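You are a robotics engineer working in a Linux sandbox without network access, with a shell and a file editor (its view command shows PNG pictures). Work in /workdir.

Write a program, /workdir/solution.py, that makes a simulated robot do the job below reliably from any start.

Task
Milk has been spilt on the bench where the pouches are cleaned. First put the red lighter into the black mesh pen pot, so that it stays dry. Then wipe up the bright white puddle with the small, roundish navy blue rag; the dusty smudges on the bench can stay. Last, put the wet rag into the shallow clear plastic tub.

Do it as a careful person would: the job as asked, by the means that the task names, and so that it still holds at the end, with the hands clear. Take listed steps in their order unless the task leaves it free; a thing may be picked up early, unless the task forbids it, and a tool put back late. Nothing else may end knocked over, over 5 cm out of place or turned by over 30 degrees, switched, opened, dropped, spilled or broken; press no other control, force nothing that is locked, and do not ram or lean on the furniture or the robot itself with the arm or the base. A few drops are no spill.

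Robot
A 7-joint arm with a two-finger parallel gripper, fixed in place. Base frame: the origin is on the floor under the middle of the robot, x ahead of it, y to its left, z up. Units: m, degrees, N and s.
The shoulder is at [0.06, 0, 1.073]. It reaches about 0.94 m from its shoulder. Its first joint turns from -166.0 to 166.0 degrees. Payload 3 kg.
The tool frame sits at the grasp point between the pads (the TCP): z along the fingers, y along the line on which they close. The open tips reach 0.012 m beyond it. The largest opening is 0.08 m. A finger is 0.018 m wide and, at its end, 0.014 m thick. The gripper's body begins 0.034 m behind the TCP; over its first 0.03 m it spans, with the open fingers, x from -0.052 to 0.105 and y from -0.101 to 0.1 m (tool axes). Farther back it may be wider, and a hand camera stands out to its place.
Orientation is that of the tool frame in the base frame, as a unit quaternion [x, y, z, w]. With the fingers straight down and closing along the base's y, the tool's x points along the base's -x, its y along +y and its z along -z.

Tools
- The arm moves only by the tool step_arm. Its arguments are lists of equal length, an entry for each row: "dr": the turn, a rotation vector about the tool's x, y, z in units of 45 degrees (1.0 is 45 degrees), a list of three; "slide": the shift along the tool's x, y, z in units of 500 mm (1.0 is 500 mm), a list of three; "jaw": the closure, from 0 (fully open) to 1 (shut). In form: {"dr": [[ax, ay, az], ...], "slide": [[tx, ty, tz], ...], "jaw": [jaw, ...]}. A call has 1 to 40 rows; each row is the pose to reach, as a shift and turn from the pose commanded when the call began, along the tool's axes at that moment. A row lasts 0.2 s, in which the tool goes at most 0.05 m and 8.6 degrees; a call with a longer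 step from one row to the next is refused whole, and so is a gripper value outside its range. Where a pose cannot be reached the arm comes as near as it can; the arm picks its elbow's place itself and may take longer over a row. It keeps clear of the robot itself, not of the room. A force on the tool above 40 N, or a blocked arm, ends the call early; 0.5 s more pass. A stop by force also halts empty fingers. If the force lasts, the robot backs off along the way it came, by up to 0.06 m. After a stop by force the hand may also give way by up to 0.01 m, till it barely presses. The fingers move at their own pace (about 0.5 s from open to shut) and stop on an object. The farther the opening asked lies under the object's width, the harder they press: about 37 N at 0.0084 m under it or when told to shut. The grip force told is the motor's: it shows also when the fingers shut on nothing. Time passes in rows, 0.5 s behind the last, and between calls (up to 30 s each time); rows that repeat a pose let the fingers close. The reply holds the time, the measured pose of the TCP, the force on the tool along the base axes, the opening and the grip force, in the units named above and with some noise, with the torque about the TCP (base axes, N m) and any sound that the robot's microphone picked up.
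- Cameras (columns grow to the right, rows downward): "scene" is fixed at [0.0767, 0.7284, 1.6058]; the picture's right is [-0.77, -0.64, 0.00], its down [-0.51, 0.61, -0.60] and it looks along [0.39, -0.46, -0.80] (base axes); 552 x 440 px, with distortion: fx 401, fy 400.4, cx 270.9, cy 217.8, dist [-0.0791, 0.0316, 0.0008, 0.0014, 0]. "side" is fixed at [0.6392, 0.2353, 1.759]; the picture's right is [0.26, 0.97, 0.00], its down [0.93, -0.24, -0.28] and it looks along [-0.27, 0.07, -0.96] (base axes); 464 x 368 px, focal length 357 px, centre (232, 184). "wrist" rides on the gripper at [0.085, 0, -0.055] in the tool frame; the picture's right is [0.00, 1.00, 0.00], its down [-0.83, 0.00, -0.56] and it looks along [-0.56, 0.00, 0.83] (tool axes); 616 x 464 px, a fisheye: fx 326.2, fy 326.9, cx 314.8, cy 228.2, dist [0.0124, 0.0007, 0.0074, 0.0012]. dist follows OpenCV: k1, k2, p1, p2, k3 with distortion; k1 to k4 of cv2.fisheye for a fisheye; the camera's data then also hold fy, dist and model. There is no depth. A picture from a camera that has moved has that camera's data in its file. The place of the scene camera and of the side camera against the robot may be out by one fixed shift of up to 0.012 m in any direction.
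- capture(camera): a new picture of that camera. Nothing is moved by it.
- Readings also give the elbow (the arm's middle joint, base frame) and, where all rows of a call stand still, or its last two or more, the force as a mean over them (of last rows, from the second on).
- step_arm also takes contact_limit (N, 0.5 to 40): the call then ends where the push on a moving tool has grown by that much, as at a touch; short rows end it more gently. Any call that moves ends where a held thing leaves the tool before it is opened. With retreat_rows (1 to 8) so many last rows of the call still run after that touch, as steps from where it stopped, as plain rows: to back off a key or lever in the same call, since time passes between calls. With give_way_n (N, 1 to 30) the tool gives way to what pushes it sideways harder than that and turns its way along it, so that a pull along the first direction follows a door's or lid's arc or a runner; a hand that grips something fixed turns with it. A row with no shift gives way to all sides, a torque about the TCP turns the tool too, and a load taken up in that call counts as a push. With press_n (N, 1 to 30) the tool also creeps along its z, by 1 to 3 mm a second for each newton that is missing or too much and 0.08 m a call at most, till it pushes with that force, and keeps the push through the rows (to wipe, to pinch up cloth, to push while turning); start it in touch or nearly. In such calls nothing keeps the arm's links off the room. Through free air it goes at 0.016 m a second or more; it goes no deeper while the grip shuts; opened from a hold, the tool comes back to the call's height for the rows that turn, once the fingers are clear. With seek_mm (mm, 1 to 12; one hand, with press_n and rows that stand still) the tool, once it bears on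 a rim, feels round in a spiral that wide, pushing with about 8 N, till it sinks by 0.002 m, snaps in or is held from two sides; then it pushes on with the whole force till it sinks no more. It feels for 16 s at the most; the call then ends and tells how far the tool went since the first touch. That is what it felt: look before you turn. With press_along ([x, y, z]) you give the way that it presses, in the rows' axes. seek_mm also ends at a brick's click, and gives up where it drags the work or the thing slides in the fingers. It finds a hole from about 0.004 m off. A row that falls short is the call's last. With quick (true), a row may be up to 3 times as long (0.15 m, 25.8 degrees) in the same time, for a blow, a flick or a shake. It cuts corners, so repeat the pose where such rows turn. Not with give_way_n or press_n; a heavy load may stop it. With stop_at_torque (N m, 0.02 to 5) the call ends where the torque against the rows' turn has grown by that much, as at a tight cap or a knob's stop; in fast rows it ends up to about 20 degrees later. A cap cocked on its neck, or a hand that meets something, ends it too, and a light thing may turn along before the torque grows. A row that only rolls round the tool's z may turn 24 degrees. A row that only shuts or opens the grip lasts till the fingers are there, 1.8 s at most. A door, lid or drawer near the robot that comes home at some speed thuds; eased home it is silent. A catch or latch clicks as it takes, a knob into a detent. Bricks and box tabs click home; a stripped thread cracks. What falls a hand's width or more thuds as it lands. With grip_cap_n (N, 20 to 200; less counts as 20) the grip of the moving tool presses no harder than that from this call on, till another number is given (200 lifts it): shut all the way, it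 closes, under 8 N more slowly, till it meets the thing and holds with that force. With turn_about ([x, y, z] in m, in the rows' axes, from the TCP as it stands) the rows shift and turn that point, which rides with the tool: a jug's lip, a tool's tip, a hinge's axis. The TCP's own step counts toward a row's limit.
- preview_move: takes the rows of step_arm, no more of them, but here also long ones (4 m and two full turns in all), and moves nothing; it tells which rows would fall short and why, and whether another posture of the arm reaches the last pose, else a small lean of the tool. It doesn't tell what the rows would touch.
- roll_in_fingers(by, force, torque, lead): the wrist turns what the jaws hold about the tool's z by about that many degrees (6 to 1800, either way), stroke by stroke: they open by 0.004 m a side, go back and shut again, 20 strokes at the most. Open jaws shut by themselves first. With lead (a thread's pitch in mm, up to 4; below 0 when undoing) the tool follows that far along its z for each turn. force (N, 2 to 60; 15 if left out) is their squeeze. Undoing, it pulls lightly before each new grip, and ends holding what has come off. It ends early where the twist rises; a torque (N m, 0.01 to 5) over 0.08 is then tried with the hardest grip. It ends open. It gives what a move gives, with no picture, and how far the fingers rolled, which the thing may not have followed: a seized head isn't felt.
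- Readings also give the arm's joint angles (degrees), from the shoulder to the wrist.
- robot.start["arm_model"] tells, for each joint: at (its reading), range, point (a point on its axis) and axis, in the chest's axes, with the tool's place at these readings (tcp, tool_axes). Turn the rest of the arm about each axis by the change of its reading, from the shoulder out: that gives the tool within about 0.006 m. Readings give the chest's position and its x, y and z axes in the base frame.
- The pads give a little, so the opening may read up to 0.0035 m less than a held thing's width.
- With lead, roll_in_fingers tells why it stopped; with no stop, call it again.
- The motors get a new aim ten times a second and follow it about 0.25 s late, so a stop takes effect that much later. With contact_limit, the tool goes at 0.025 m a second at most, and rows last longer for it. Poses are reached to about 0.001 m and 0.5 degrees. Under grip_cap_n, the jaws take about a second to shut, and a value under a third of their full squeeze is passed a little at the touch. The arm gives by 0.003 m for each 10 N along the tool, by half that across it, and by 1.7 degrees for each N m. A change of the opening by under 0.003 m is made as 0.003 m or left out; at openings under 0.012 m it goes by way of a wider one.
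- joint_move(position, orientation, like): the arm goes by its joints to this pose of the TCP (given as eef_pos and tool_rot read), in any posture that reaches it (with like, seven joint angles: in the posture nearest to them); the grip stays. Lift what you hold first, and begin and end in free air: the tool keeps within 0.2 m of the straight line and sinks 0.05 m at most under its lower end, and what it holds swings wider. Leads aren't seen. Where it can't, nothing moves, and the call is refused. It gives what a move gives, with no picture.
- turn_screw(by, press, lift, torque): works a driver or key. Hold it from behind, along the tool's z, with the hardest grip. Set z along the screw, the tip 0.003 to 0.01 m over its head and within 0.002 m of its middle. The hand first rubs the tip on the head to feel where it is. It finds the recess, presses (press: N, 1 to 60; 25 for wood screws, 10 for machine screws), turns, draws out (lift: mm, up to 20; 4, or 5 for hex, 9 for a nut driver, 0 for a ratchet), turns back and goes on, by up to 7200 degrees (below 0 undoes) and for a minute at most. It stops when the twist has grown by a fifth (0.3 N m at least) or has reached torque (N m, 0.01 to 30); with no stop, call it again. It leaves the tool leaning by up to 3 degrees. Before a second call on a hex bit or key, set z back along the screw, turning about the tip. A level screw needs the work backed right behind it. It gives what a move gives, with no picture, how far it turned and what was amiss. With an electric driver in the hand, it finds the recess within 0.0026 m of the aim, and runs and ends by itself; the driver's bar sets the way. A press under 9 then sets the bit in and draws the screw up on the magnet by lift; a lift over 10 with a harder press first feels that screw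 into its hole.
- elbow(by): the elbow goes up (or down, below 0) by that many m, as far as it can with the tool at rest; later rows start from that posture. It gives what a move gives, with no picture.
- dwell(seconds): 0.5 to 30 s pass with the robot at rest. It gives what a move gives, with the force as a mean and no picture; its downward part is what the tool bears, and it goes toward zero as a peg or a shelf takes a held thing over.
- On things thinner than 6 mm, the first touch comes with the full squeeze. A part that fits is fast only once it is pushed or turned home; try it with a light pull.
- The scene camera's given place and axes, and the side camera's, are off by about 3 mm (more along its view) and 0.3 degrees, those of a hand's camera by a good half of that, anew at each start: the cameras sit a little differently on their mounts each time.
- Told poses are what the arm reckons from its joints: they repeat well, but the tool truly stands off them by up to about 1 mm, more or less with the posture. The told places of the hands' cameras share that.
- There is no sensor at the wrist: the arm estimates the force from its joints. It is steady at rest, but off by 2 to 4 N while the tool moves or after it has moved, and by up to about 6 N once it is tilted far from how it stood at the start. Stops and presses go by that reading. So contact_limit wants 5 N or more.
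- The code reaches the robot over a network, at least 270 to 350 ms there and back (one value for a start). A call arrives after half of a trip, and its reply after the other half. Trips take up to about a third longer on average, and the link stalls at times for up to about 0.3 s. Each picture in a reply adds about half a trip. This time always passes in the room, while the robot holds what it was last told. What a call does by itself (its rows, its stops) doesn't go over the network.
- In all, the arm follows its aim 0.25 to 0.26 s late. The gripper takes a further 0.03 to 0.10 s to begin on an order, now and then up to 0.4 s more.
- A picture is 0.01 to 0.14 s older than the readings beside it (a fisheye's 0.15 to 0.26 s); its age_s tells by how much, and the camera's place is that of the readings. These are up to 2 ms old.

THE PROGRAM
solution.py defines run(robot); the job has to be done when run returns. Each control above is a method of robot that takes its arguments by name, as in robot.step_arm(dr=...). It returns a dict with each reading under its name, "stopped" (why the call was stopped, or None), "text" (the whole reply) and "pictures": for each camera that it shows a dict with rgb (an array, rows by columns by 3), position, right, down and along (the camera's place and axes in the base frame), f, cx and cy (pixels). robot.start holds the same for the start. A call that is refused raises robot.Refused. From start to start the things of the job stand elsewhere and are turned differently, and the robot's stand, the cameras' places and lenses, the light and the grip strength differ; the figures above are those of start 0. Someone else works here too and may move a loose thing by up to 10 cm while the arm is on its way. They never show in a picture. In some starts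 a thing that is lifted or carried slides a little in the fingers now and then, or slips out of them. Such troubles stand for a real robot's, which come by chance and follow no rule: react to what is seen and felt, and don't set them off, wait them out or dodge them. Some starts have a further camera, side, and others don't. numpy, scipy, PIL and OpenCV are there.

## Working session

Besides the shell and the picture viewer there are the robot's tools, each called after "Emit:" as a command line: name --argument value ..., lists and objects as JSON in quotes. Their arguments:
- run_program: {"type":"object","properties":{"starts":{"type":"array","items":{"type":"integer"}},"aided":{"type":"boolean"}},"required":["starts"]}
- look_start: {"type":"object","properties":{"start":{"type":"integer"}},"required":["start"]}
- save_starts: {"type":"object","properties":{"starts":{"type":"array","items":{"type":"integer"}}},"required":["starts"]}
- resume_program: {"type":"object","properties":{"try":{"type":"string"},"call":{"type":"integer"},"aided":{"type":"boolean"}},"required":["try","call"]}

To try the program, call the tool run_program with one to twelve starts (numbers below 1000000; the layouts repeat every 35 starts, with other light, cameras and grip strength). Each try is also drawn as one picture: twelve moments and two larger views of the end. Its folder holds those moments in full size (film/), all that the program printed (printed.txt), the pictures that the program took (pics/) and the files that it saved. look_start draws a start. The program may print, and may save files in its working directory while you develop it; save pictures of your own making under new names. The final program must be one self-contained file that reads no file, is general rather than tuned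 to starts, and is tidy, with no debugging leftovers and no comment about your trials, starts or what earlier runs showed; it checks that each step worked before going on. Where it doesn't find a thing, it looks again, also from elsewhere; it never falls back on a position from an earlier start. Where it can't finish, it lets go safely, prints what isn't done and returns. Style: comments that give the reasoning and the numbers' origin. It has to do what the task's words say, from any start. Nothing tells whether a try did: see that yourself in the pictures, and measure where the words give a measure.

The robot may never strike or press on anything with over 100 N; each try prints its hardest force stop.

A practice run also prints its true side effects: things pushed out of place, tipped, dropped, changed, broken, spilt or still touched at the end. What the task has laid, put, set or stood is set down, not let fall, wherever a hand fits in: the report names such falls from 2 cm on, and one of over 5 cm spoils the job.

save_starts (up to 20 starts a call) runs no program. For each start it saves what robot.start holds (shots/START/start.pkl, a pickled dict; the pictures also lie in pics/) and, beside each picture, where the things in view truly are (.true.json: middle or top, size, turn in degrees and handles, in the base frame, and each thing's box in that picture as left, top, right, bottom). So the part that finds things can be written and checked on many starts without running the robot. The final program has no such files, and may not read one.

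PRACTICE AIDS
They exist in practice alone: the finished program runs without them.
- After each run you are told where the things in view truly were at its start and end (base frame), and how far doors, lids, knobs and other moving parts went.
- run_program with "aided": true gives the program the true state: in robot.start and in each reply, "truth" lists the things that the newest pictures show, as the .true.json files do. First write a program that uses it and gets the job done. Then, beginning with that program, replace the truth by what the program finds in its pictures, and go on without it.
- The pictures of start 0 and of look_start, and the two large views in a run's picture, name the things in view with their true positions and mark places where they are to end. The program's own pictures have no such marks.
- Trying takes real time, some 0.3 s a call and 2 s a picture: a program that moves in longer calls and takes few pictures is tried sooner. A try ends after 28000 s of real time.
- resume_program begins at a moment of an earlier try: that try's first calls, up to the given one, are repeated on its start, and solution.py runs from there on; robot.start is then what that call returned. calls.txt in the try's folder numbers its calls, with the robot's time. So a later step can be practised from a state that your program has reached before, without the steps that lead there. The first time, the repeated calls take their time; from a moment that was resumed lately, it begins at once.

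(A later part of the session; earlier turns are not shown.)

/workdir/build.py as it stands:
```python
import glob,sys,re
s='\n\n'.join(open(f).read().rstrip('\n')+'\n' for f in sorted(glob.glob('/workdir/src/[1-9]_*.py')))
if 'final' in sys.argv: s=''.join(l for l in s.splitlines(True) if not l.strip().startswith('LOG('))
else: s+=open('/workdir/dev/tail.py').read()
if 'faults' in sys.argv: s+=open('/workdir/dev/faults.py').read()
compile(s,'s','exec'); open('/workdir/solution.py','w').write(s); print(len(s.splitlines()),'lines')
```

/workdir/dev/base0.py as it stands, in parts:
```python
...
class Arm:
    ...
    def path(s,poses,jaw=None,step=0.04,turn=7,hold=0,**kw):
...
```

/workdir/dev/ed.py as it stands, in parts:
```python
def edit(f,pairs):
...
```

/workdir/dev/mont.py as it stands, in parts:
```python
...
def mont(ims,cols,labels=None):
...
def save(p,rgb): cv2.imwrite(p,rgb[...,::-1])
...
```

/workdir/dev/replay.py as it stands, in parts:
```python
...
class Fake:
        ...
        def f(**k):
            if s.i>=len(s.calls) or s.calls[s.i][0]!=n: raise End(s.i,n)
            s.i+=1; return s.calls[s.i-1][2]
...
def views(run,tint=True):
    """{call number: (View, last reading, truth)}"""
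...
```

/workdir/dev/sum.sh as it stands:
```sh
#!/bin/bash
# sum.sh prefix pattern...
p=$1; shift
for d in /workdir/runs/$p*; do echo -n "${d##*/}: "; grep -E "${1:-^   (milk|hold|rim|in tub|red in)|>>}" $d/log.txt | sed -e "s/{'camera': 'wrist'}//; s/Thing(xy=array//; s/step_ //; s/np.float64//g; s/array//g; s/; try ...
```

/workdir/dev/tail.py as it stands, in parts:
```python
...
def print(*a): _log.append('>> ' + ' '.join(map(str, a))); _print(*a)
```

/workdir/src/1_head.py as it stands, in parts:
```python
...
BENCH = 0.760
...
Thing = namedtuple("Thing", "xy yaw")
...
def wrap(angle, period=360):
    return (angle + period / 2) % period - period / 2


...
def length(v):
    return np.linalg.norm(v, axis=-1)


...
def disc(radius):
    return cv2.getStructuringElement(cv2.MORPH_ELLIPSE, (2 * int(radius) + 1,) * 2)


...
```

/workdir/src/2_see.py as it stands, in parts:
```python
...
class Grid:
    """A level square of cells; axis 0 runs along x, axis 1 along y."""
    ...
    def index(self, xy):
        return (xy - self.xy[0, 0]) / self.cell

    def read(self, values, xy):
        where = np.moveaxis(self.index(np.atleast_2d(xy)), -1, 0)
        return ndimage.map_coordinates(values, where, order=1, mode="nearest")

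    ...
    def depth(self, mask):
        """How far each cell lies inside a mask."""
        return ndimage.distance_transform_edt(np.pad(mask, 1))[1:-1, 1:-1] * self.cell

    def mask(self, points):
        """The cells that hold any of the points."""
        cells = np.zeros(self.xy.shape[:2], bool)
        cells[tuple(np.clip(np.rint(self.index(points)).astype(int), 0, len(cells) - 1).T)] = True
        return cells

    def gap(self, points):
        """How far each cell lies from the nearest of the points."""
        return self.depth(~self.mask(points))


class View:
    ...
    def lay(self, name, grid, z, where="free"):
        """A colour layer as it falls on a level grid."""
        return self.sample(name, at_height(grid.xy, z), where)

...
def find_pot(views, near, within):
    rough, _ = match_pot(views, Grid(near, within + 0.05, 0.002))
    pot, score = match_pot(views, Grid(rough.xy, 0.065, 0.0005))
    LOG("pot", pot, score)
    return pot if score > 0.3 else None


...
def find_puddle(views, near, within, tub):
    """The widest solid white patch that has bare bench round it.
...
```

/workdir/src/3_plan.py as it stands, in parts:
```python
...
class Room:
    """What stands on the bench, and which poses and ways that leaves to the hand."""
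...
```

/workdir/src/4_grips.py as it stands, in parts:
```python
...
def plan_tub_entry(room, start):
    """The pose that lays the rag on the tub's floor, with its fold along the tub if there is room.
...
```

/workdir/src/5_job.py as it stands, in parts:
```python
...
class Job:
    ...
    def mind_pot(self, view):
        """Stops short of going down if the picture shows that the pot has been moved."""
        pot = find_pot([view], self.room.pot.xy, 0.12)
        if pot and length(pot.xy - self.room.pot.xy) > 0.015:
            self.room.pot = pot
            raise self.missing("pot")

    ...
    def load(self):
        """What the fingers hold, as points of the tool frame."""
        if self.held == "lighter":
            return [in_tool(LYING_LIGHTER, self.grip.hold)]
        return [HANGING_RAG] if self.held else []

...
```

```bash
cd /workdir/dev && cat > /tmp/e.py <<'EOF'
from ed import edit
edit('2_see.py',[
("return pot if score > 0.3 else None","return pot if score > 0.4 else None"),
('''        return self.depth(~self.mask(points))''','''        return ndimage.distance_transform_edt(~self.mask(points)) * self.cell'''),
])
edit('5_job.py',[
("if pot and length(pot.xy - self.room.pot.xy) > 0.015:","if pot and 0.015 < length(pot.xy - self.room.pot.xy) < 0.11:"),
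])
EOF
PYTHONPATH=. python /tmp/e.py; cd ..; python build.py; cat dev/replay.py dev/hull.py; dev/sum.sh 015 '^   (milk|in tub|red in)'
```

```text
1506 lines
from off import *
class End(Exception): pass
class Fake:
    class Refused(Exception): pass
    def __init__(s,run):
        s.start,s.calls=pickle.load(open(glob.glob(f'/workdir/runs/{run}/rec.pkl')[0],'rb')); s.i=0
    def __getattr__(s,n):
        def f(**k):
            if s.i>=len(s.calls) or s.calls[s.i][0]!=n: raise End(s.i,n)
            s.i+=1; return s.calls[s.i-1][2]
        return f
def nviews(run): return 6 if run<'012' else 7
def views(run,tint=True):
    """{call number: (View, last reading, truth)}"""
    r=Fake(run); out={}; last=r.start; T={}; t=None; m=np.zeros(6)
    for i,(n,k,o) in enumerate(r.calls,1):
        if not isinstance(o,dict): continue
        T=T|{x['name']:x for x in o.get('truth',[])}
        if 'eef_pos' in o: last=o
        if n=='capture' and 'wrist' in o['pictures']:
            out[i]=(View(o['pictures']['wrist'],t,boxes(last),m),last,T)
            if len(out)==nviews(run) and tint:
                t=np.median([v[0].tint for v in out.values()],0); V=[v[0] for v in out.values()]
                m=find_mount(V,find_rag(V,np.array([.55,.58]),.2).xy)
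                out={k:(View(v.picture,None,v.hand,m),a,b) for k,(v,a,b) in out.items()}
    return out
from replay import *
import os
from multiprocessing import Pool
def load(run):
    d=f'/workdir/runs/{run}/'
    if os.path.exists(d+'rec.pkl'):
        W=views(run,False); k=list(W)[:nviews(run)]; return Fake(run).start,[W[i][0] for i in k],W[k[-1]][2]
    return survey(d+'survey.pkl')
def job(run):
    st,V,T=load(run)
    class R: start=st
    j=Job(R); j.scan=lambda:V; f=f'/tmp/found_{run}.pkl'
    if os.path.exists(f):
        pot,tub,li,rag,pud=pickle.load(open(f,'rb')); j.lighter,j.rag,j.puddle=Thing(*li),Patch(*rag),Patch(*pud); j.milk=j.puddle.points
        j.room=Room(V,j.centre,Thing(*pot),Thing(*tub),j.lighter,j.puddle)
    else:
        j.survey(); pickle.dump([tuple(x) for x in (j.room.pot,j.room.tub,j.lighter,j.rag,j.puddle)],open(f,'wb'))
    return j,V,T
def one(run):
    j,V,T=job(run); room=j.room
    if 'black-lined red pouch' in T: C=np.array(T['black-lined red pouch']['corners'])[:,:2]; a,b=C[2],C[3]
    else: a,b=j.rag.xy+[-.24,.219],j.rag.xy+[-.082,.097]
    n=np.array([.61,.79]); s=np.linspace(.06,.94,12)[:,None]; e=a+s*(b-a)
    pot=room.pot; room.pot=Thing(np.zeros(2),0)
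    d=lambda off,z:room.distance(at_height(e+off*n,z))*1000
    txt=f"{run:12s} edge {d(0,.86).max():5.0f} {d(0,.86).mean():5.0f} top {d(.025,.89).max():5.0f} {d(.025,.89).mean():5.0f} | out30 hi {d(-.03,.87).min():5.0f} {d(-.03,.87).mean():5.0f} lo {d(-.03,.775).min():5.0f} {d(-.03,.775).mean():5.0f} | lighter {room.distance(at_height(j.lighter.xy,.78)[None])[0]*1000:4.0f} rag {room.distance(at_height(j.rag.xy,.80)[None])[0]*1000:4.0f} {room.distance(at_height(j.rag.xy,.87)[None])[0]*1000:4.0f} pot {room.distance(at_height(pot.xy,.86)[None])[0]*1000:4.0f}"
    room.pot=pot
    try:
        e=plan_tub_entry(room,np.array([.3,.5,.9,30,0,0])); txt+=f" tub {LAST['cheapest'][-1][1]:.1f} {in_frame(e[:2],room.tub)} z{e[2]:.3f} {wrap(e[3]-room.tub.yaw,180):.0f} {e[4:]}"
    except Setback: txt+=' NO TUB'
    return txt,draw_room(room,T)[60:400,60:400]
if __name__=='__main__':
    runs=sys.argv[1:] or sorted(os.path.basename(p) for p in glob.glob('/workdir/runs/0*') if p.split('/')[-1]>='007')
    with Pool(2) as p: out=p.map(one,runs)
    print('\n'.join(t for t,_ in out)); save('a.png',mont([i for _,i in out][-18:],6,runs[-18:]))
015_start35: 
015_start36:  red in pot 791; milk 0 0.040; in tub ((1.0), (-0.007));
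015_start37:  red in pot 684; milk 0 0.020; in tub ((1.0), (-0.007));
015_start38:  red in pot 786; milk 78 0.065; milk 0 0.060; in tub ((1.0), (-0.009));
015_start39:  red in pot 690; milk 0 0.046; in tub ((1.0), (-0.003));
015_start40:  red in pot 829; milk 1 0.044; in tub ((1.0), (-0.006));
015_start42:  red in pot 818; milk 0 0.045; in tub ((1.0), (-0.006));
015_start45:  red in pot 413; milk 0 0.059; in tub ((1.0), (-0.004));
015_start46:  red in pot 828; milk 0 0.056; in tub ((1.0), (-0.005));
015_start47:  red in pot 714; milk 0 0.066; in tub ((1.0), (-0.004));
015_start48:  red in pot 844; milk 0 0.073; in tub ((1.0), (-0.006));
015_start52:  red in pot 855; milk 0 0.060; in tub ((1.0), (-0.004));
```

```bash
cd /workdir/dev && cat off.py | head -60; cat mc.py | head -60; ls ../shots | tr '\n' ' '
```

```text
import sys,glob,time
from cam import *
np.set_printoptions(precision=4,suppress=True,linewidth=170)
VERB=[0]; LAST={}
def LOG(*a,quiet=False):
    LAST.setdefault(a[0],[]).append(a[1:])
    if VERB[0]>quiet and a[0]!='heights': print('   ',*a)
for f in sorted(glob.glob('/workdir/src/[1-9]_*.py')): exec(compile(open(f).read(),f,'exec'))
def boxes(o):
    R=Rotation.from_quat(o['tool_rot']).as_matrix(); p=np.array(o['eef_pos'])
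    return [p+b@R.T for b in fingers(o['grip_width'])+PALM]
def survey(f):
    st,out=pickle.load(open(f,'rb'))
    V=[View(c,None,boxes(o)) for c,t,o in out]
    T={}
    for c,t,o in out:
        for x in t: T[x['name']]=x
    return st,V,T
def draw_room(room,T=None,H=None):
    g=room.grid; H=LAST['heights'][-1][0] if H is None else H
    im=cv2.applyColorMap((H/0.22*255).astype(np.uint8),cv2.COLORMAP_TURBO)[...,::-1].copy()
    im[room.to_edge==0]=(90,60,30); im[room.to_small==0]=(255,0,255); im[room.to_milk==0]=255
    im[np.abs(room.to_pot(g.xy))<.003]=(0,255,0); im[np.abs(room.to_tub(g.xy))<.003]=(0,255,0)
    im=cv2.resize(im,None,fx=2,fy=2,interpolation=0)
    for n,t in (T or {}).items():
        if 'pouch' in n and 'corners' in t: cv2.polylines(im,[(g.index(np.array(t['corners'])[:,:2])[:,::-1]*2+.5).astype(np.int32)],True,(255,255,255))
    return np.rot90(im)
from hull import *
for run in sys.argv[1:]:
  j,V,T=job(run); rag=np.array(T['navy wiping rag']['centre'][:2]); print(run)
  for al in (.11,.135):
    for d in (.058,.066,.08):
      out=[]
      for ang in (-180,-160,-135,-90,-45,-20,0,20,45,90,135,160):
        L=Thing(rag+[-.24,.219]+al*np.array([.79,-.61])+d*np.array([-.61,-.79]),wrap(ang-37.7))
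        out.append('%3.0f/%3.0f/%3.0f'%(plan_foot_grip(j.room,j.rag,L).cost,plan_plain_grip(j.room,j.rag,L).cost,plan_nudge(j.room,j.rag,L).cost))
      print(al,'%.3f'%d,'|'.join(out).replace('inf','  -').replace(' ',''))
0 1 10 11 12 13 14 15 16 17 18 19 2 3 4 5 6 7 70 71 72 73 74 75 76 77 78 79 8 80 81 82 83 84 85 86 87 88 89 9 
```

```bash
cd /workdir/dev && cat > mct.py <<'EOF'
from replay import *
import json
U=np.array([.79,-.61]); Vv=np.array([.61,.79])
def job(run):
    W=views(run); k=list(W)[:7]; V=[W[i][0] for i in k]; T=W[k[-1]][2]
    c=np.array(T['navy wiping rag']['centre'][:2])
    pot,tub,li,rag=(f(V,c,.55) for f in (find_pot,find_tub,find_lighter,find_rag)); pud=find_puddle(V,c,.55,tub)
    return Room(V,c,pot,tub,li,pud),rag,T
for run in sys.argv[1:]:
    room,rag,T=job(run); r=np.array(T['navy wiping rag']['centre'][:2]); t=room.tub
    print(run,'tub uv',(t.xy-r)@U,(t.xy-r)@Vv,wrap(t.yaw+37.7,180), 'rag',r)
    for n,x in T.items():
        if 'corners' in x and ('teal' in n or 'stack' in n): C=np.array(x['corners'])[:,:2]-r; print('  ',n,(C@U).round(3),(C@Vv).round(3),x['centre'][2],x['size'])
    for v in (0.0,-.03,-.08,-.17):
        for u in (.13,.16,.2,.26,.33,.4,.47):
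            out=[]
            for yaw in (0,30,60,90,120,150):
                room.tub=Thing(r+u*U+v*Vv,yaw-37.7)
                try:
                    e=plan_tub_entry(room,np.array([.3,.5,.9,30,0,0])); out.append('%5.1f z%2.0f s%3.0f'%(LAST['cheapest'][-1][1],(e[2]-BENCH-.024)*1000,wrap(e[3]-room.tub.yaw,180)))
                except Setback: out.append('     NONE     ')
            print('u%.2f v%5.2f'%(u,v),' | '.join(out))
EOF
timeout 550 python mct.py 015_start36 014_start19
```

```text
015_start36 tub uv 0.23965 -0.13399000000000003 -53.30000000000001 rag [0.525 0.543]Traceback (most recent call last):
  File "/workdir/dev/mct.py", line 13, in <module>
    if 'corners' in x and ('teal' in n or 'stack' in n): C=np.array(x['corners'])[:,:2]-r; print('  ',n,(C@U).round(3),(C@Vv).round(3),x['centre'][2],x['size'])
                                                                                                                                                      ~^^^^^^^^
KeyError: 'size'
```

```bash
cd /workdir/dev && cat > /tmp/u.py <<'EOF'
import json,glob,numpy as np
U=np.array([.79,-.61]); V=np.array([.61,.79])
for s in range(20):
    T={}
    for f in glob.glob(f'/workdir/shots/{s}/**/*.true.json',recursive=True):
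        d=json.load(open(f)); d=d if isinstance(d,list) else d.get('things',d)
        for x in d: T[x['name']]=x
    if s==0: print(list(T))
    r=np.array(T['navy wiping rag']['centre'][:2]) if 'navy wiping rag' in T else None
    o=[]
    for n,x in T.items():
        if r is not None and any(k in n for k in ('tub','pot','lighter')): c=np.array(x['centre'][:2])-r; o.append('%s u%.3f v%.3f y%.0f'%(n[-7:],c@U,c@V,(x.get('yaw',0)+37.7+90)%180-90))
    print(s,r,sorted(o))
EOF
python /tmp/u.py
```

```text
['gas lighter', 'pen pot', 'navy wiping rag', 'clear plastic tub']
0 [0.525 0.543] ['lighter u-0.143 v-0.074 y53', 'pen pot u0.062 v-0.156 y82', 'tic tub u0.325 v-0.200 y76']
1 [0.524 0.543] ['lighter u-0.247 v-0.212 y16', 'pen pot u-0.040 v-0.190 y56', 'ter key u-0.280 v-0.228 y38', 'tic tub u0.239 v-0.132 y-53']
2 [0.595 0.614] ['lighter u-0.155 v-0.147 y-36', 'pen pot u0.008 v-0.197 y7', 'tic tub u0.291 v-0.164 y-32']
3 [0.631 0.578] ['lighter u-0.093 v-0.139 y73', 'pen pot u0.082 v-0.164 y68', 'tic tub u0.292 v-0.188 y-31']
4 [0.56  0.649] ['lighter u-0.104 v-0.074 y-63', 'pen pot u0.081 v-0.164 y-6', 'tic tub u0.285 v-0.172 y-72']
5 [0.489 0.578] ['lighter u-0.190 v-0.042 y20', 'pen pot u0.035 v-0.195 y84', 'tic tub u0.277 v-0.167 y-41']
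6 [0.631 0.578] ['lighter u-0.122 v-0.146 y20', 'pen pot u0.014 v-0.227 y-89', 'ter key u-0.090 v-0.129 y38', 'tic tub u0.219 v-0.174 y64']
7 [0.631 0.578] ['lighter u-0.093 v-0.084 y22', 'pen pot u0.212 v-0.180 y-4', 'tic tub u0.330 v-0.213 y84']
8 [0.56  0.579] ['lighter u-0.159 v-0.126 y-88', 'pen pot u0.228 v-0.249 y-29', 'tic tub u0.333 v-0.118 y86']
9 [0.595 0.543] ['lighter u-0.092 v-0.071 y51', 'pen pot u-0.044 v-0.214 y84', 'tic tub u0.133 v-0.103 y-18']
10 [0.631 0.578] ['lighter u-0.175 v-0.212 y87', 'pen pot u0.035 v-0.199 y56', 'ter key u-0.171 v-0.248 y38', 'tic tub u0.189 v-0.109 y56']
11 [0.595 0.543] ['lighter u-0.156 v-0.037 y45', 'pen pot u-0.055 v-0.159 y-84', 'tic tub u0.154 v-0.167 y43']
12 [0.595 0.614] ['lighter u-0.137 v-0.130 y38', 'pen pot u0.066 v-0.159 y-30', 'tic tub u0.300 v-0.222 y-83']
13 [0.525 0.614] ['lighter u-0.179 v-0.171 y80', 'pen pot u0.185 v-0.156 y-19', 'tic tub u0.443 v-0.130 y-15']
14 [0.56  0.508] ['lighter u-0.165 v-0.151 y57', 'pen pot u0.000 v-0.214 y-20', 'tic tub u0.179 v-0.103 y33']
15 [0.595 0.614] ['lighter u-0.106 v-0.059 y90', 'pen pot u0.148 v-0.245 y82', 'tic tub u0.289 v-0.146 y-44']
16 [0.56  0.578] ['lighter u-0.173 v-0.042 y-89', 'pen pot u0.066 v-0.169 y22', 'ter key u-0.167 v-0.077 y38', 'tic tub u0.238 v-0.081 y-6']
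17 [0.56  0.508] ['lighter u-0.128 v-0.112 y46', 'pen pot u0.029 v-0.199 y89', 'ter key u-0.107 v-0.082 y38', 'tic tub u0.181 v-0.095 y-6']
18 [0.595 0.543] ['lighter u-0.149 v-0.149 y-5', 'pen pot u-0.027 v-0.204 y-0', 'tic tub u0.228 v-0.103 y-36']
19 [0.56  0.649] ['lighter u-0.161 v-0.194 y33', 'pen pot u0.091 v-0.168 y-4', 'tic tub u0.140 v-0.026 y84']
```

```bash
cd /workdir/dev && sed -i "s/,x\['centre'\]\[2\],x\['size'\])/,x['centre'][2])/" mct.py && sed -i "s/for v in (0.0,-.03,-.08,-.17)/for v in (-.03,-.06,-.09,-.22)/" mct.py && timeout 570 python mct.py 015_start36
```

```text
015_start36 tub uv 0.23965 -0.13399000000000003 -53.30000000000001 rag [0.525 0.543]
   deep teal pouch [0.147 0.073 0.235 0.306] [ 0.183  0.074 -0.04   0.06 ] 0.87
   shallow teal pouch [0.223 0.066 0.127 0.289] [0.255 0.152 0.051 0.152] 0.82
   narrow teal pouch [ 0.085 -0.079 -0.008  0.151] [0.355 0.246 0.143 0.253] 0.81
u0.13 v-0.03  12.8 z 0 s 40 |   8.7 z 0 s  0 |   7.2 z 0 s  0 |   9.7 z20 s-10 |  13.1 z 0 s-50 |  16.7 z 0 s 70
u0.16 v-0.03  19.2 z 0 s 60 |  11.8 z20 s 10 |   8.7 z 0 s  0 |  10.0 z 0 s  0 |  17.6 z 0 s-30 |  25.0 z 8 s 70
u0.20 v-0.03  29.7 z20 s 40 |  18.3 z 8 s 10 |  14.3 z 8 s  0 |  19.4 z 8 s-20 |      NONE      |      NONE     
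u0.26 v-0.03      NONE      |      NONE      |      NONE      |      NONE      |      NONE      |      NONE     
u0.33 v-0.03  23.6 z 8 s-50 |      NONE      |  18.2 z 0 s 30 |  12.5 z 0 s  0 |  11.2 z 0 s  0 |  15.2 z 0 s-10
u0.40 v-0.03  12.8 z 0 s-40 |  15.2 z 0 s-90 |  11.9 z 0 s 50 |   8.5 z20 s 10 |   7.4 z20 s -0 |   8.8 z 0 s-10
u0.47 v-0.03  15.9 z 0 s-90 |  14.3 z 0 s 50 |  10.2 z20 s 20 |   8.2 z20 s-10 |  10.4 z 8 s -0 |  14.3 z 0 s-50
u0.13 v-0.06   8.6 z 0 s 50 |   5.0 z 0 s  0 |   4.7 z 0 s  0 |   5.8 z20 s-10 |   8.5 z 0 s-50 |  10.8 z 0 s 70
u0.16 v-0.06  11.6 z 0 s 50 |   7.5 z 0 s  0 |   6.0 z 0 s  0 |   6.1 z 0 s  0 |  11.8 z 0 s-50 |  13.7 z 0 s-60
u0.20 v-0.06  18.6 z 8 s 30 |  11.5 z20 s 10 |   8.6 z 0 s  0 |   9.9 z 0 s  0 |  12.3 z 0 s-10 |  18.7 z 0 s-50
u0.26 v-0.06  25.8 z 8 s-50 |  17.4 z 8 s 20 |   9.9 z 0 s  0 |   9.9 z 0 s  0 |  11.0 z 0 s  0 |  17.4 z20 s-20
u0.33 v-0.06  13.6 z 0 s-50 |  14.8 z 0 s 50 |  12.2 z20 s 20 |   7.3 z 0 s  0 |   7.5 z 0 s -0 |   9.7 z 0 s -0
u0.40 v-0.06   8.4 z 0 s-50 |   9.5 z 0 s 70 |   8.2 z 0 s 50 |   4.7 z20 s 10 |   4.2 z20 s -0 |   5.5 z 0 s -0
u0.47 v-0.06   7.0 z 8 s  0 |   7.2 z 8 s  0 |   5.9 z20 s  0 |   5.7 z20 s  0 |   6.8 z 0 s -0 |   6.4 z 0 s -0
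u0.13 v-0.09   6.5 z 0 s 50 |   3.7 z20 s  0 |   3.5 z20 s  0 |   3.7 z20 s  0 |   6.4 z 0 s-50 |   7.7 z 0 s-60
u0.16 v-0.09   7.3 z 0 s 40 |   4.5 z 0 s  0 |   4.1 z20 s  0 |   4.1 z20 s  0 |   7.2 z20 s-20 |   8.3 z 0 s-60
u0.20 v-0.09  11.1 z 0 s 40 |   7.4 z 0 s  0 |   6.0 z 0 s  0 |   6.1 z 0 s  0 |   8.0 z20 s-10 |  11.6 z 0 s-40
u0.26 v-0.09  12.5 z 0 s-60 |  10.8 z 0 s 30 |   6.0 z 0 s  0 |   6.1 z 0 s  0 |   6.2 z 0 s  0 |  10.7 z20 s-20
u0.33 v-0.09   8.6 z 0 s-40 |   8.5 z 0 s 50 |   7.6 z20 s 20 |   4.4 z20 s  0 |   4.5 z 0 s  0 |   5.5 z20 s-10
u0.40 v-0.09   5.4 z 0 s  0 |   6.9 z 0 s-50 |   6.2 z20 s 20 |   3.6 z20 s  0 |   3.8 z20 s -0 |   4.0 z20 s -0
u0.47 v-0.09   4.8 z20 s  0 |   4.2 z20 s  0 |   4.0 z20 s  0 |   4.1 z20 s  0 |   5.2 z 8 s  0 |   5.3 z 8 s  0
u0.13 v-0.22   4.1 z20 s  0 |   3.7 z20 s  0 |   3.5 z20 s  0 |   3.6 z20 s  0 |   3.8 z20 s  0 |   4.0 z20 s  0
u0.16 v-0.22   3.9 z20 s  0 |   3.7 z20 s  0 |   3.5 z20 s  0 |   3.6 z20 s  0 |   3.8 z20 s -0 |   4.0 z20 s -0
u0.20 v-0.22   3.9 z20 s  0 |   3.7 z20 s  0 |   3.5 z20 s  0 |   3.6 z20 s  0 |   3.8 z20 s  0 |   4.0 z20 s  0
u0.26 v-0.22   3.9 z20 s  0 |   3.7 z20 s  0 |   3.5 z20 s  0 |   3.6 z20 s  0 |   3.8 z20 s  0 |   4.0 z20 s  0
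u0.33 v-0.22   3.9 z20 s  0 |   3.7 z20 s  0 |   3.5 z20 s  0 |   3.6 z20 s  0 |   3.8 z20 s -0 |   4.0 z20 s -0
u0.40 v-0.22   3.9 z20 s  0 |   3.7 z20 s  0 |   3.5 z20 s  0 |   3.6 z20 s -0 |   3.8 z20 s -0 |   4.0 z20 s -0
u0.47 v-0.22   3.9 z20 s  0 |   3.7 z20 s  0 |   3.5 z20 s  0 |   3.6 z20 s  0 |   3.8 z20 s  0 |   4.0 z20 s  0
```

```bash
cd /workdir/dev && cat > /tmp/h.py <<'EOF'
from replay import *
import re,os
from multiprocessing import Pool
def one(run):
    L=open(f'/workdir/runs/{run}/log.txt').read().splitlines(); calls=[];last=None
    for l in L:
        m=re.match(r'(\d+) ',l)
        if m: last=int(m[1])
        if l.startswith('   milk'): calls.append(last)
    if not calls: return run
    W=views(run); k=list(W)[:7]; V=[W[i][0] for i in k]; T=W[k[-1]][2]
    c=np.array(T['navy wiping rag']['centre'][:2]); t=T['clear plastic tub']
    pud=find_puddle(V,c,.55,Thing(np.array(t['centre'][:2]),t['yaw'])); o=[]
    for i in calls:
        g=Grid(pud.xy,.1,.001); w=W[i][0].lay('white',g,BENCH,'uncovered'); near=g.gap(pud.points)
        li=W[i][0].lay('light',g,BENCH,'uncovered')
        o.append((int((w>.5)[near<.02].sum()),round(float(np.isnan(w)[near<.003].mean()),3),round(float(np.isnan(w)[near<.02].mean()),3),round(float(np.nanmax(li[near<.02])),2),round(float(np.nanmedian(li[near<.02])),2)))
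    st=Fake(run).start
    return f"{run} {len(pud.points)*4} {o} {st['chest position']}"
runs=sorted(os.path.basename(p) for p in glob.glob('/workdir/runs/01[45]*'))
with Pool(2) as p: print('\n'.join(p.map(one,runs)))
EOF
PYTHONPATH=. timeout 570 python /tmp/h.py
```

```text
Traceback (most recent call last):
  File "/tmp/h.py", line 1, in <module>
    from replay import *
  File "/workdir/dev/replay.py", line 1, in <module>
    from off import *
  File "/workdir/dev/off.py", line 2, in <module>
    from cam import *
  File "/workdir/dev/cam.py", line 1, in <module>
    import numpy as np,cv2,pickle,json
ModuleNotFoundError: No module named 'cv2'
```

```bash
cd /workdir/dev && cp /tmp/h.py t11.py && timeout 570 python t11.py
```

```text
014_start10 4364 [(0, 0.0, 0.0, 0.46, 0.31)] [0.0001, 0.0, 1.073]
014_start11 4408 [(0, 0.0, 0.0, 0.45, 0.3)] [-0.0002, 0.0, 1.0731]
014_start13 4396 [(417, 0.0, 0.0, 0.74, 0.31), (0, 0.0, 0.0, 0.45, 0.3)] [-0.0001, 0.0002, 1.073]
014_start15 4904 [(0, 0.0, 0.0, 0.41, 0.25)] [-0.0001, -0.0001, 1.0729]
014_start16 4396 [(0, 0.0, 0.0, 0.47, 0.3)] [-0.0, 0.0001, 1.0729]
014_start17 4904 [(0, 0.0, 0.0, 0.43, 0.27)] [0.0001, 0.0, 1.0731]
014_start18 4416 [(0, 0.0, 0.0, 0.34, 0.18)] [-0.0, -0.0, 1.0729]
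014_start19 4420 [(0, 0.0, 0.0, 0.42, 0.25)] [-0.0, 0.0, 1.073]
014_start2 4396 [(0, 0.0, 0.0, 0.38, 0.23)] [0.0, 0.0, 1.073]
014_start3 4928 [(0, 0.0, 0.0, 0.46, 0.31)] [0.0002, 0.0001, 1.0731]
014_start5 4424 [(783, 0.0, 0.0, 0.81, 0.3), (0, 0.0, 0.0, 0.47, 0.29)] [-0.0, -0.0, 1.073]
014_start7 4900 [(0, 0.0, 0.0, 0.42, 0.27)] [-0.0001, 0.0, 1.0731]
015_start35
015_start36 4480 [(0, 0.0, 0.0, 0.38, 0.22)] [-0.0, -0.0, 1.073]
015_start37 4432 [(0, 0.0, 0.0, 0.44, 0.29)] [-0.0001, -0.0, 1.0732]
015_start38 4868 [(76, 0.0, 0.0, 0.83, 0.27), (0, 0.0, 0.0, 0.43, 0.27)] [0.0, 0.0001, 1.0729]
015_start39 4856 [(0, 0.0, 0.0, 0.65, 0.28)] [-0.0002, -0.0, 1.0729]
015_start40 4440 [(2, 0.0, 0.0, 0.52, 0.22)] [0.0001, -0.0001, 1.0729]
015_start42 4884 [(0, 0.0, 0.0, 0.44, 0.29)] [-0.0001, -0.0001, 1.073]
015_start45 4400 [(0, 0.0, 0.0, 0.5, 0.34)] [-0.0, 0.0001, 1.0729]
015_start46 4384 [(0, 0.0, 0.0, 0.41, 0.26)] [-0.0001, -0.0001, 1.0732]
015_start47 4452 [(0, 0.0, 0.0, 0.33, 0.19)] [-0.0, -0.0002, 1.0731]
015_start48 4388 [(0, 0.0, 0.0, 0.44, 0.29)] [0.0002, 0.0001, 1.073]
015_start52 4892 [(0, 0.0, 0.0, 0.47, 0.31)] [0.0, -0.0001, 1.073]
```

```bash
cd /workdir/dev && cat caps.py; for r in 015_start39 015_start45 014_start5; do grep -B1 '^   milk' ../runs/$r/log.txt | cut -c1-60; done
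```

```text
# caps.py run:call ... -> a.png
from replay import *
ims=[];names=[]
for a in sys.argv[1:]:
    run,c=a.split(':'); r=Fake(run)
    for k in c.split(','):
        ims.append(np.asarray(r.calls[int(k)-1][2]['pictures']['wrist']['rgb'])); names.append(f'{run} {k}')
m=mont(ims,min(len(ims),3 if len(ims)!=4 else 2),names)
if m.shape[1]>1500: m=cv2.resize(m,None,fx=1500/m.shape[1],fy=1500/m.shape[1],interpolation=cv2.INTER_AREA)
save('/workdir/dev/a.png',m)
61 capture {'camera': 'wrist'}
   milk 0 0.04642805807100762
43 capture {'camera': 'wrist'}
   milk 0 0.059510655090765585
54 capture {'camera': 'wrist'}
   milk 792 0.06341163826193766
--
61 capture {'camera': 'wrist'}
   milk 0 0.0658682634730539
```

```bash
cd /workdir/dev && python caps.py 015_start39:61 015_start45:43 014_start5:54,61
```

```text
(no output)
```

View /workdir/dev/a.png

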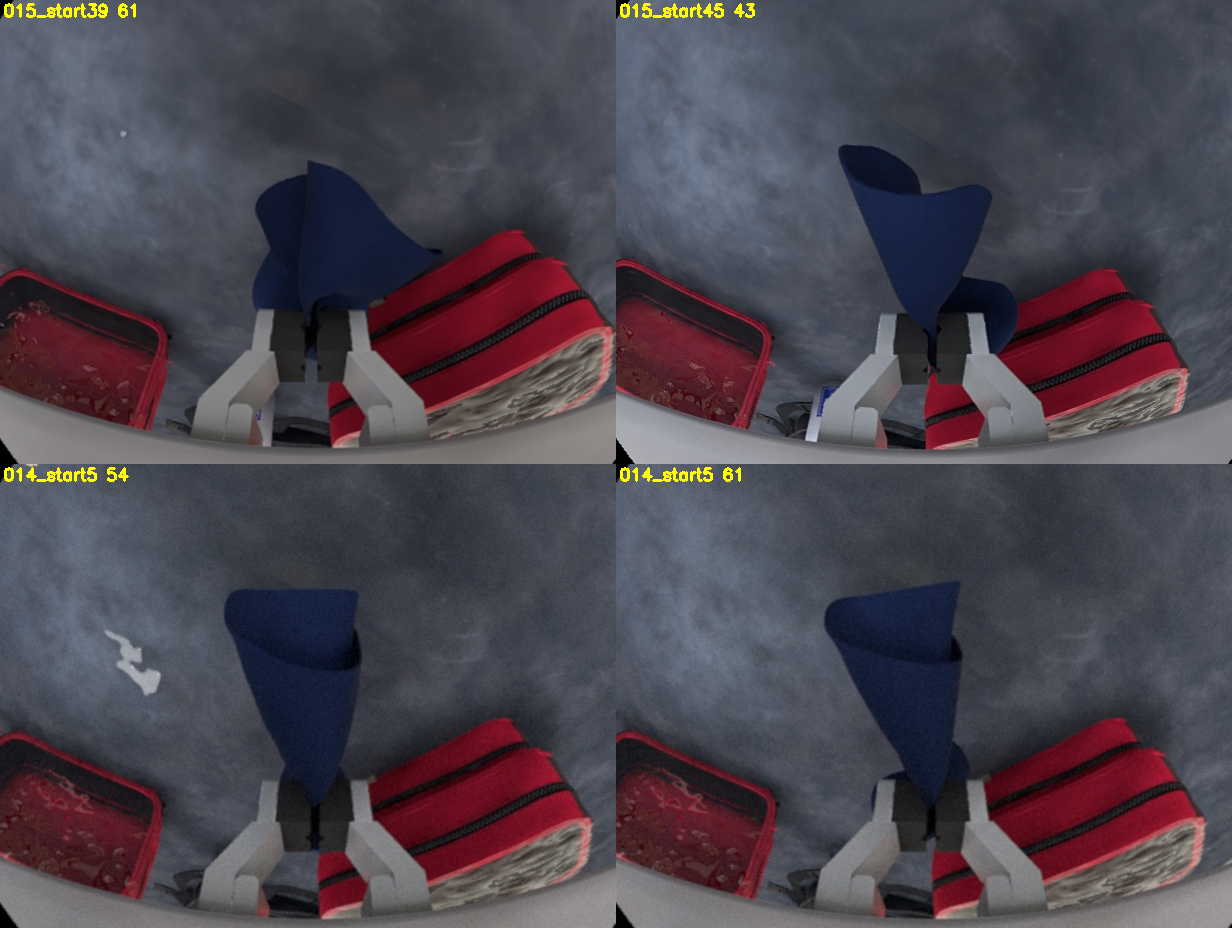

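```bash
cd /workdir/dev && python - <<'EOF'
s=open('t11.py').read()
a=s.index("        o.append((int"); b=s.index("    st=Fake")
s=s[:a]+'''        th=cv2.morphologyEx(np.nan_to_num(li),cv2.MORPH_TOPHAT,disc(6))
        pickle.dump((w,li,near),open(f'/tmp/milk_{run}_{i}.pkl','wb'))
        o.append((int((w>.5)[near<.02].sum()),round(float(th[near<.005].max()),2),round(float(th[near<.02].max()),2),round(float(np.nanmax(li[near<.02])),2)))
'''+s[b:]
s=s.replace(" {st['chest position']}","").replace("01[45]*","01[2-7]*")
open('t11.py','w').write(s)
EOF
timeout 570 python t11.py
```

```text
multiprocessing.pool.RemoteTraceback: 
"""
Traceback (most recent call last):
  File "/workdir/dev/t11.py", line 5, in one
    L=open(f'/workdir/runs/{run}/log.txt').read().splitlines(); calls=[];last=None
      ~~~~^^^^^^^^^^^^^^^^^^^^^^^^^^^^^^^^
FileNotFoundError: [Errno 2] No such file or directory: '/workdir/runs/013_start5/log.txt'
"""

The above exception was the direct cause of the following exception:

Traceback (most recent call last):
  File "/workdir/dev/t11.py", line 23, in <module>
    with Pool(2) as p: print('\n'.join(p.map(one,runs)))
                                       ~~~~~^^^^^^^^^^
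FileNotFoundError: [Errno 2] No such file or directory: '/workdir/runs/013_start5/log.txt'
```

```bash
cd /workdir/dev && sed -i 's/01\[2-7\]/01[4-7]/' t11.py && timeout 570 python t11.py
```

```text
014_start10 4364 [(0, 0.09, 0.09, 0.46)]
014_start11 4408 [(0, 0.09, 0.09, 0.45)]
014_start13 4396 [(417, 0.18, 0.43, 0.74), (0, 0.1, 0.1, 0.45)]
014_start15 4904 [(0, 0.12, 0.12, 0.41)]
014_start16 4396 [(0, 0.11, 0.11, 0.47)]
014_start17 4904 [(0, 0.1, 0.1, 0.43)]
014_start18 4416 [(0, 0.09, 0.09, 0.34)]
014_start19 4420 [(0, 0.11, 0.11, 0.42)]
014_start2 4396 [(0, 0.1, 0.1, 0.38)]
014_start3 4928 [(0, 0.1, 0.1, 0.46)]
014_start5 4424 [(783, 0.48, 0.48, 0.81), (0, 0.1, 0.1, 0.47)]
014_start7 4900 [(0, 0.08, 0.08, 0.42)]
015_start35
015_start36 4480 [(0, 0.09, 0.19, 0.38)]
015_start37 4432 [(0, 0.1, 0.1, 0.44)]
015_start38 4868 [(76, 0.42, 0.56, 0.83), (0, 0.11, 0.11, 0.43)]
015_start39 4856 [(0, 0.44, 0.44, 0.65)]
015_start40 4440 [(2, 0.38, 0.42, 0.52)]
015_start42 4884 [(0, 0.1, 0.1, 0.44)]
015_start45 4400 [(0, 0.1, 0.1, 0.5)]
015_start46 4384 [(0, 0.1, 0.1, 0.41)]
015_start47 4452 [(0, 0.1, 0.1, 0.33)]
015_start48 4388 [(0, 0.11, 0.11, 0.44)]
015_start52 4892 [(0, 0.09, 0.09, 0.47)]
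016_start35 4468 [(0, 0.1, 0.1, 0.4)]
016_start71 4428 [(0, 0.11, 0.11, 0.38)]
016_start73 4820 [(0, 0.1, 0.1, 0.42)]
016_start76 4852 [(0, 0.1, 0.1, 0.45)]
016_start78
016_start79
016_start82 4444 [(0, 0.11, 0.11, 0.41)]
016_start84 4412 [(0, 0.1, 0.1, 0.46)]
017_start70 4400 [(0, 0.13, 0.18, 0.48)]
017_start74 4920 [(0, 0.1, 0.1, 0.45)]
017_start78 4452 [(0, 0.09, 0.09, 0.52)]
017_start79 4864 [(0, 0.1, 0.1, 0.36)]
017_start82 4456 [(0, 0.12, 0.12, 0.4)]
017_start88 4468 [(0, 0.1, 0.11, 0.34)]
```

```bash
cd /workdir/dev && cat > t12.py <<'EOF'
from off import *
ims=[];names=[]
for f in sorted(glob.glob('/tmp/milk_*.pkl')):
    w,li,near=pickle.load(open(f,'rb'))
    im=np.repeat((np.nan_to_num(np.exp(li))*100).clip(0,255).astype(np.uint8)[...,None],3,2)
    im[(near>0.003)&(near<0.004)]=(0,255,0); im[(near>0.02)&(near<0.021)]=(255,255,0); im[w>.5]=(255,200,255)
    ims.append(im); names.append(f[10:-4].replace('start',''))
save('a.png',mont(ims,8,names))
EOF
python t12.py
```

```text
(no output)
```

View /workdir/dev/a.png

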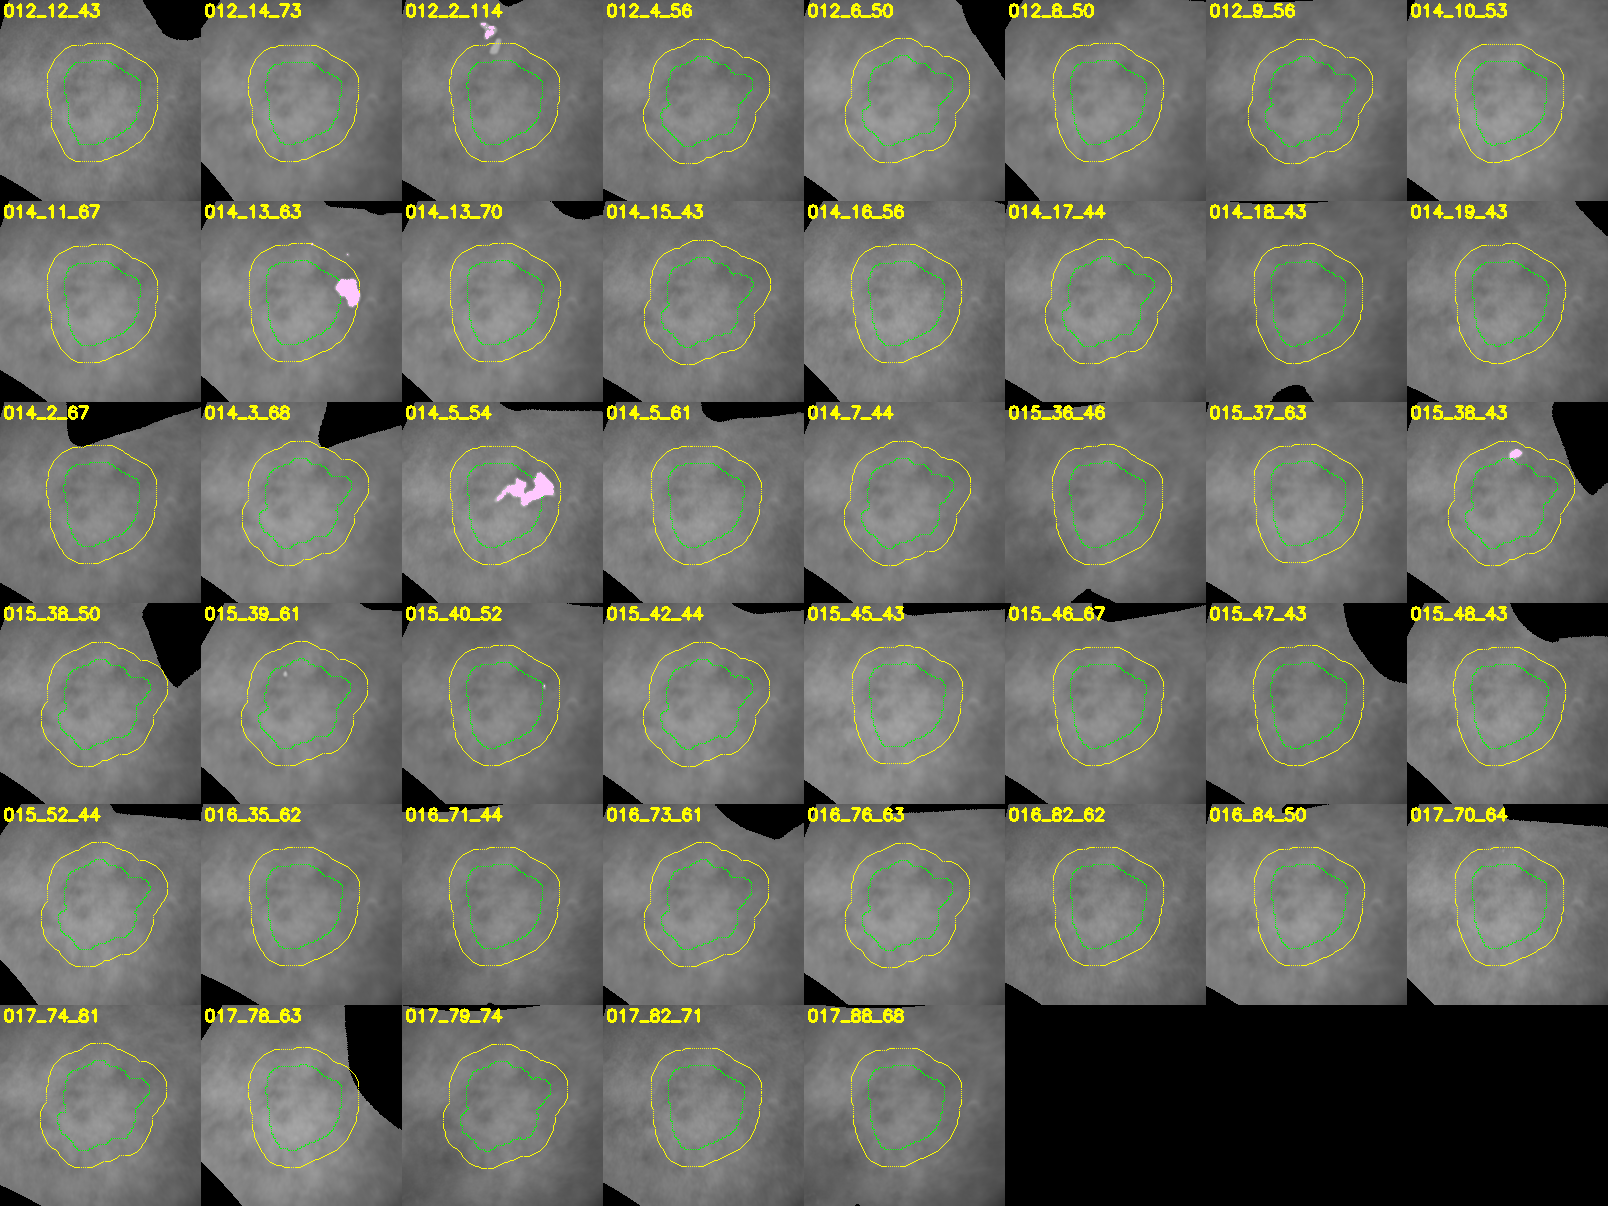

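```bash
cd /workdir/dev && cat > t12.py <<'EOF'
from off import *
for f in sorted(glob.glob('/tmp/milk_*.pkl')):
    w,li,near=pickle.load(open(f,'rb')); o=[]
    for r in (6,10):
        th=li-cv2.morphologyEx(np.nan_to_num(li,nan=9),cv2.MORPH_OPEN,disc(r))
        o+=[round(float(np.nanmax(th[near<d])),2) for d in (.02,.04,.06,.09)]+[int((th>.28)[near<.06].sum())]
    print(f[10:-4],o)
EOF
python t12.py
```

```text
012_start12_43 [0.11, 0.13, 0.13, 0.13, 0, 0.14, 0.16, 0.17, 0.17, 0]
012_start14_73 [0.08, 0.14, 0.14, 0.14, 0, 0.12, 0.17, 0.17, 0.17, 0]
012_start2_114 [0.4, 0.54, 0.61, 0.61, 246, 0.42, 0.61, 0.61, 0.61, 254]
012_start4_56 [0.1, 0.15, 0.15, 0.15, 0, 0.13, 0.18, 0.18, 0.18, 0]
012_start6_50 [0.09, 0.14, 0.14, 0.14, 0, 0.14, 0.16, 0.16, 0.16, 0]
012_start8_50 [0.1, 0.14, 0.14, 0.14, 0, 0.11, 0.16, 0.16, 0.16, 0]
012_start9_56 [0.1, 0.13, 0.13, 0.13, 0, 0.13, 0.16, 0.16, 0.16, 0]
014_start10_53 [0.09, 0.15, 0.15, 0.15, 0, 0.12, 0.18, 0.18, 0.18, 0]
014_start11_67 [0.09, 0.15, 0.15, 0.15, 0, 0.12, 0.18, 0.18, 0.18, 0]
014_start13_63 [0.43, 0.43, 0.43, 0.43, 31, 0.57, 0.57, 0.57, 0.57, 474]
014_start13_70 [0.1, 0.15, 0.15, 0.15, 0, 0.12, 0.18, 0.18, 0.18, 0]
014_start15_43 [0.12, 0.14, 0.14, 0.14, 0, 0.14, 0.16, 0.16, 0.16, 0]
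014_start16_56 [0.11, 0.16, 0.16, 0.16, 0, 0.13, 0.17, 0.17, 0.17, 0]
014_start17_44 [0.1, 0.15, 0.15, 0.15, 0, 0.13, 0.17, 0.17, 0.17, 0]
014_start18_43 [0.09, 0.14, 0.14, 0.14, 0, 0.12, 0.16, 0.16, 0.16, 0]
014_start19_43 [0.11, 0.15, 0.15, 0.15, 0, 0.13, 0.17, 0.17, 0.17, 0]
014_start2_67 [0.1, 0.15, 0.15, 0.15, 0, 0.12, 0.17, 0.17, 0.17, 0]
014_start3_68 [0.1, 0.14, 0.14, 0.14, 0, 0.13, 0.16, 0.16, 0.16, 0]
014_start5_54 [0.48, 0.48, 0.48, 0.48, 241, 0.69, 0.69, 0.69, 0.69, 878]
014_start5_61 [0.1, 0.14, 0.14, 0.14, 0, 0.14, 0.17, 0.17, 0.17, 0]
014_start7_44 [0.08, 0.15, 0.15, 0.15, 0, 0.12, 0.16, 0.16, 0.16, 0]
015_start36_46 [0.19, 0.19, 0.19, 0.19, 0, 0.19, 0.19, 0.19, 0.19, 0]
015_start37_63 [0.1, 0.13, 0.13, 0.13, 0, 0.12, 0.15, 0.15, 0.15, 0]
015_start38_43 [0.56, 0.56, 0.56, 0.56, 94, 0.61, 0.61, 0.61, 0.61, 101]
015_start38_50 [0.11, 0.14, 0.14, 0.17, 0, 0.14, 0.17, 0.17, 0.17, 0]
015_start39_61 [0.44, 0.44, 0.44, 0.44, 11, 0.45, 0.45, 0.45, 0.45, 11]
015_start40_52 [0.42, 0.42, 0.42, 0.42, 8, 0.42, 0.42, 0.42, 0.42, 8]
015_start42_44 [0.1, 0.14, 0.14, 0.14, 0, 0.13, 0.16, 0.16, 0.16, 0]
015_start45_43 [0.1, 0.15, 0.15, 0.15, 0, 0.12, 0.18, 0.18, 0.18, 0]
015_start46_67 [0.1, 0.14, 0.14, 0.14, 0, 0.13, 0.16, 0.16, 0.16, 0]
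015_start47_43 [0.1, 0.16, 0.16, 0.16, 0, 0.12, 0.19, 0.19, 0.19, 0]
015_start48_43 [0.11, 0.16, 0.16, 0.16, 0, 0.13, 0.17, 0.17, 0.17, 0]
015_start52_44 [0.09, 0.14, 0.14, 0.14, 0, 0.12, 0.17, 0.17, 0.17, 0]
016_start35_62 [0.1, 0.14, 0.14, 0.14, 0, 0.12, 0.17, 0.17, 0.17, 0]
016_start71_44 [0.11, 0.13, 0.13, 0.13, 0, 0.13, 0.15, 0.15, 0.15, 0]
016_start73_61 [0.1, 0.14, 0.14, 0.14, 0, 0.12, 0.16, 0.16, 0.16, 0]
016_start76_63 [0.1, 0.15, 0.15, 0.15, 0, 0.13, 0.16, 0.16, 0.16, 0]
016_start82_62 [0.11, 0.15, 0.15, 0.15, 0, 0.15, 0.19, 0.19, 0.19, 0]
016_start84_50 [0.1, 0.15, 0.15, 0.15, 0, 0.13, 0.18, 0.18, 0.18, 0]
017_start70_64 [0.18, 0.18, 0.18, 0.18, 0, 0.18, 0.18, 0.18, 0.18, 0]
017_start74_81 [0.1, 0.13, 0.13, 0.13, 0, 0.13, 0.16, 0.16, 0.16, 0]
017_start78_63 [0.09, 0.09, 0.1, 0.1, 0, 0.12, 0.14, 0.14, 0.14, 0]
017_start79_74 [0.1, 0.14, 0.14, 0.14, 0, 0.14, 0.16, 0.16, 0.16, 0]
017_start82_71 [0.12, 0.13, 0.13, 0.13, 0, 0.16, 0.17, 0.17, 0.17, 0]
017_start88_68 [0.11, 0.15, 0.15, 0.15, 0, 0.14, 0.17, 0.17, 0.17, 0]
```

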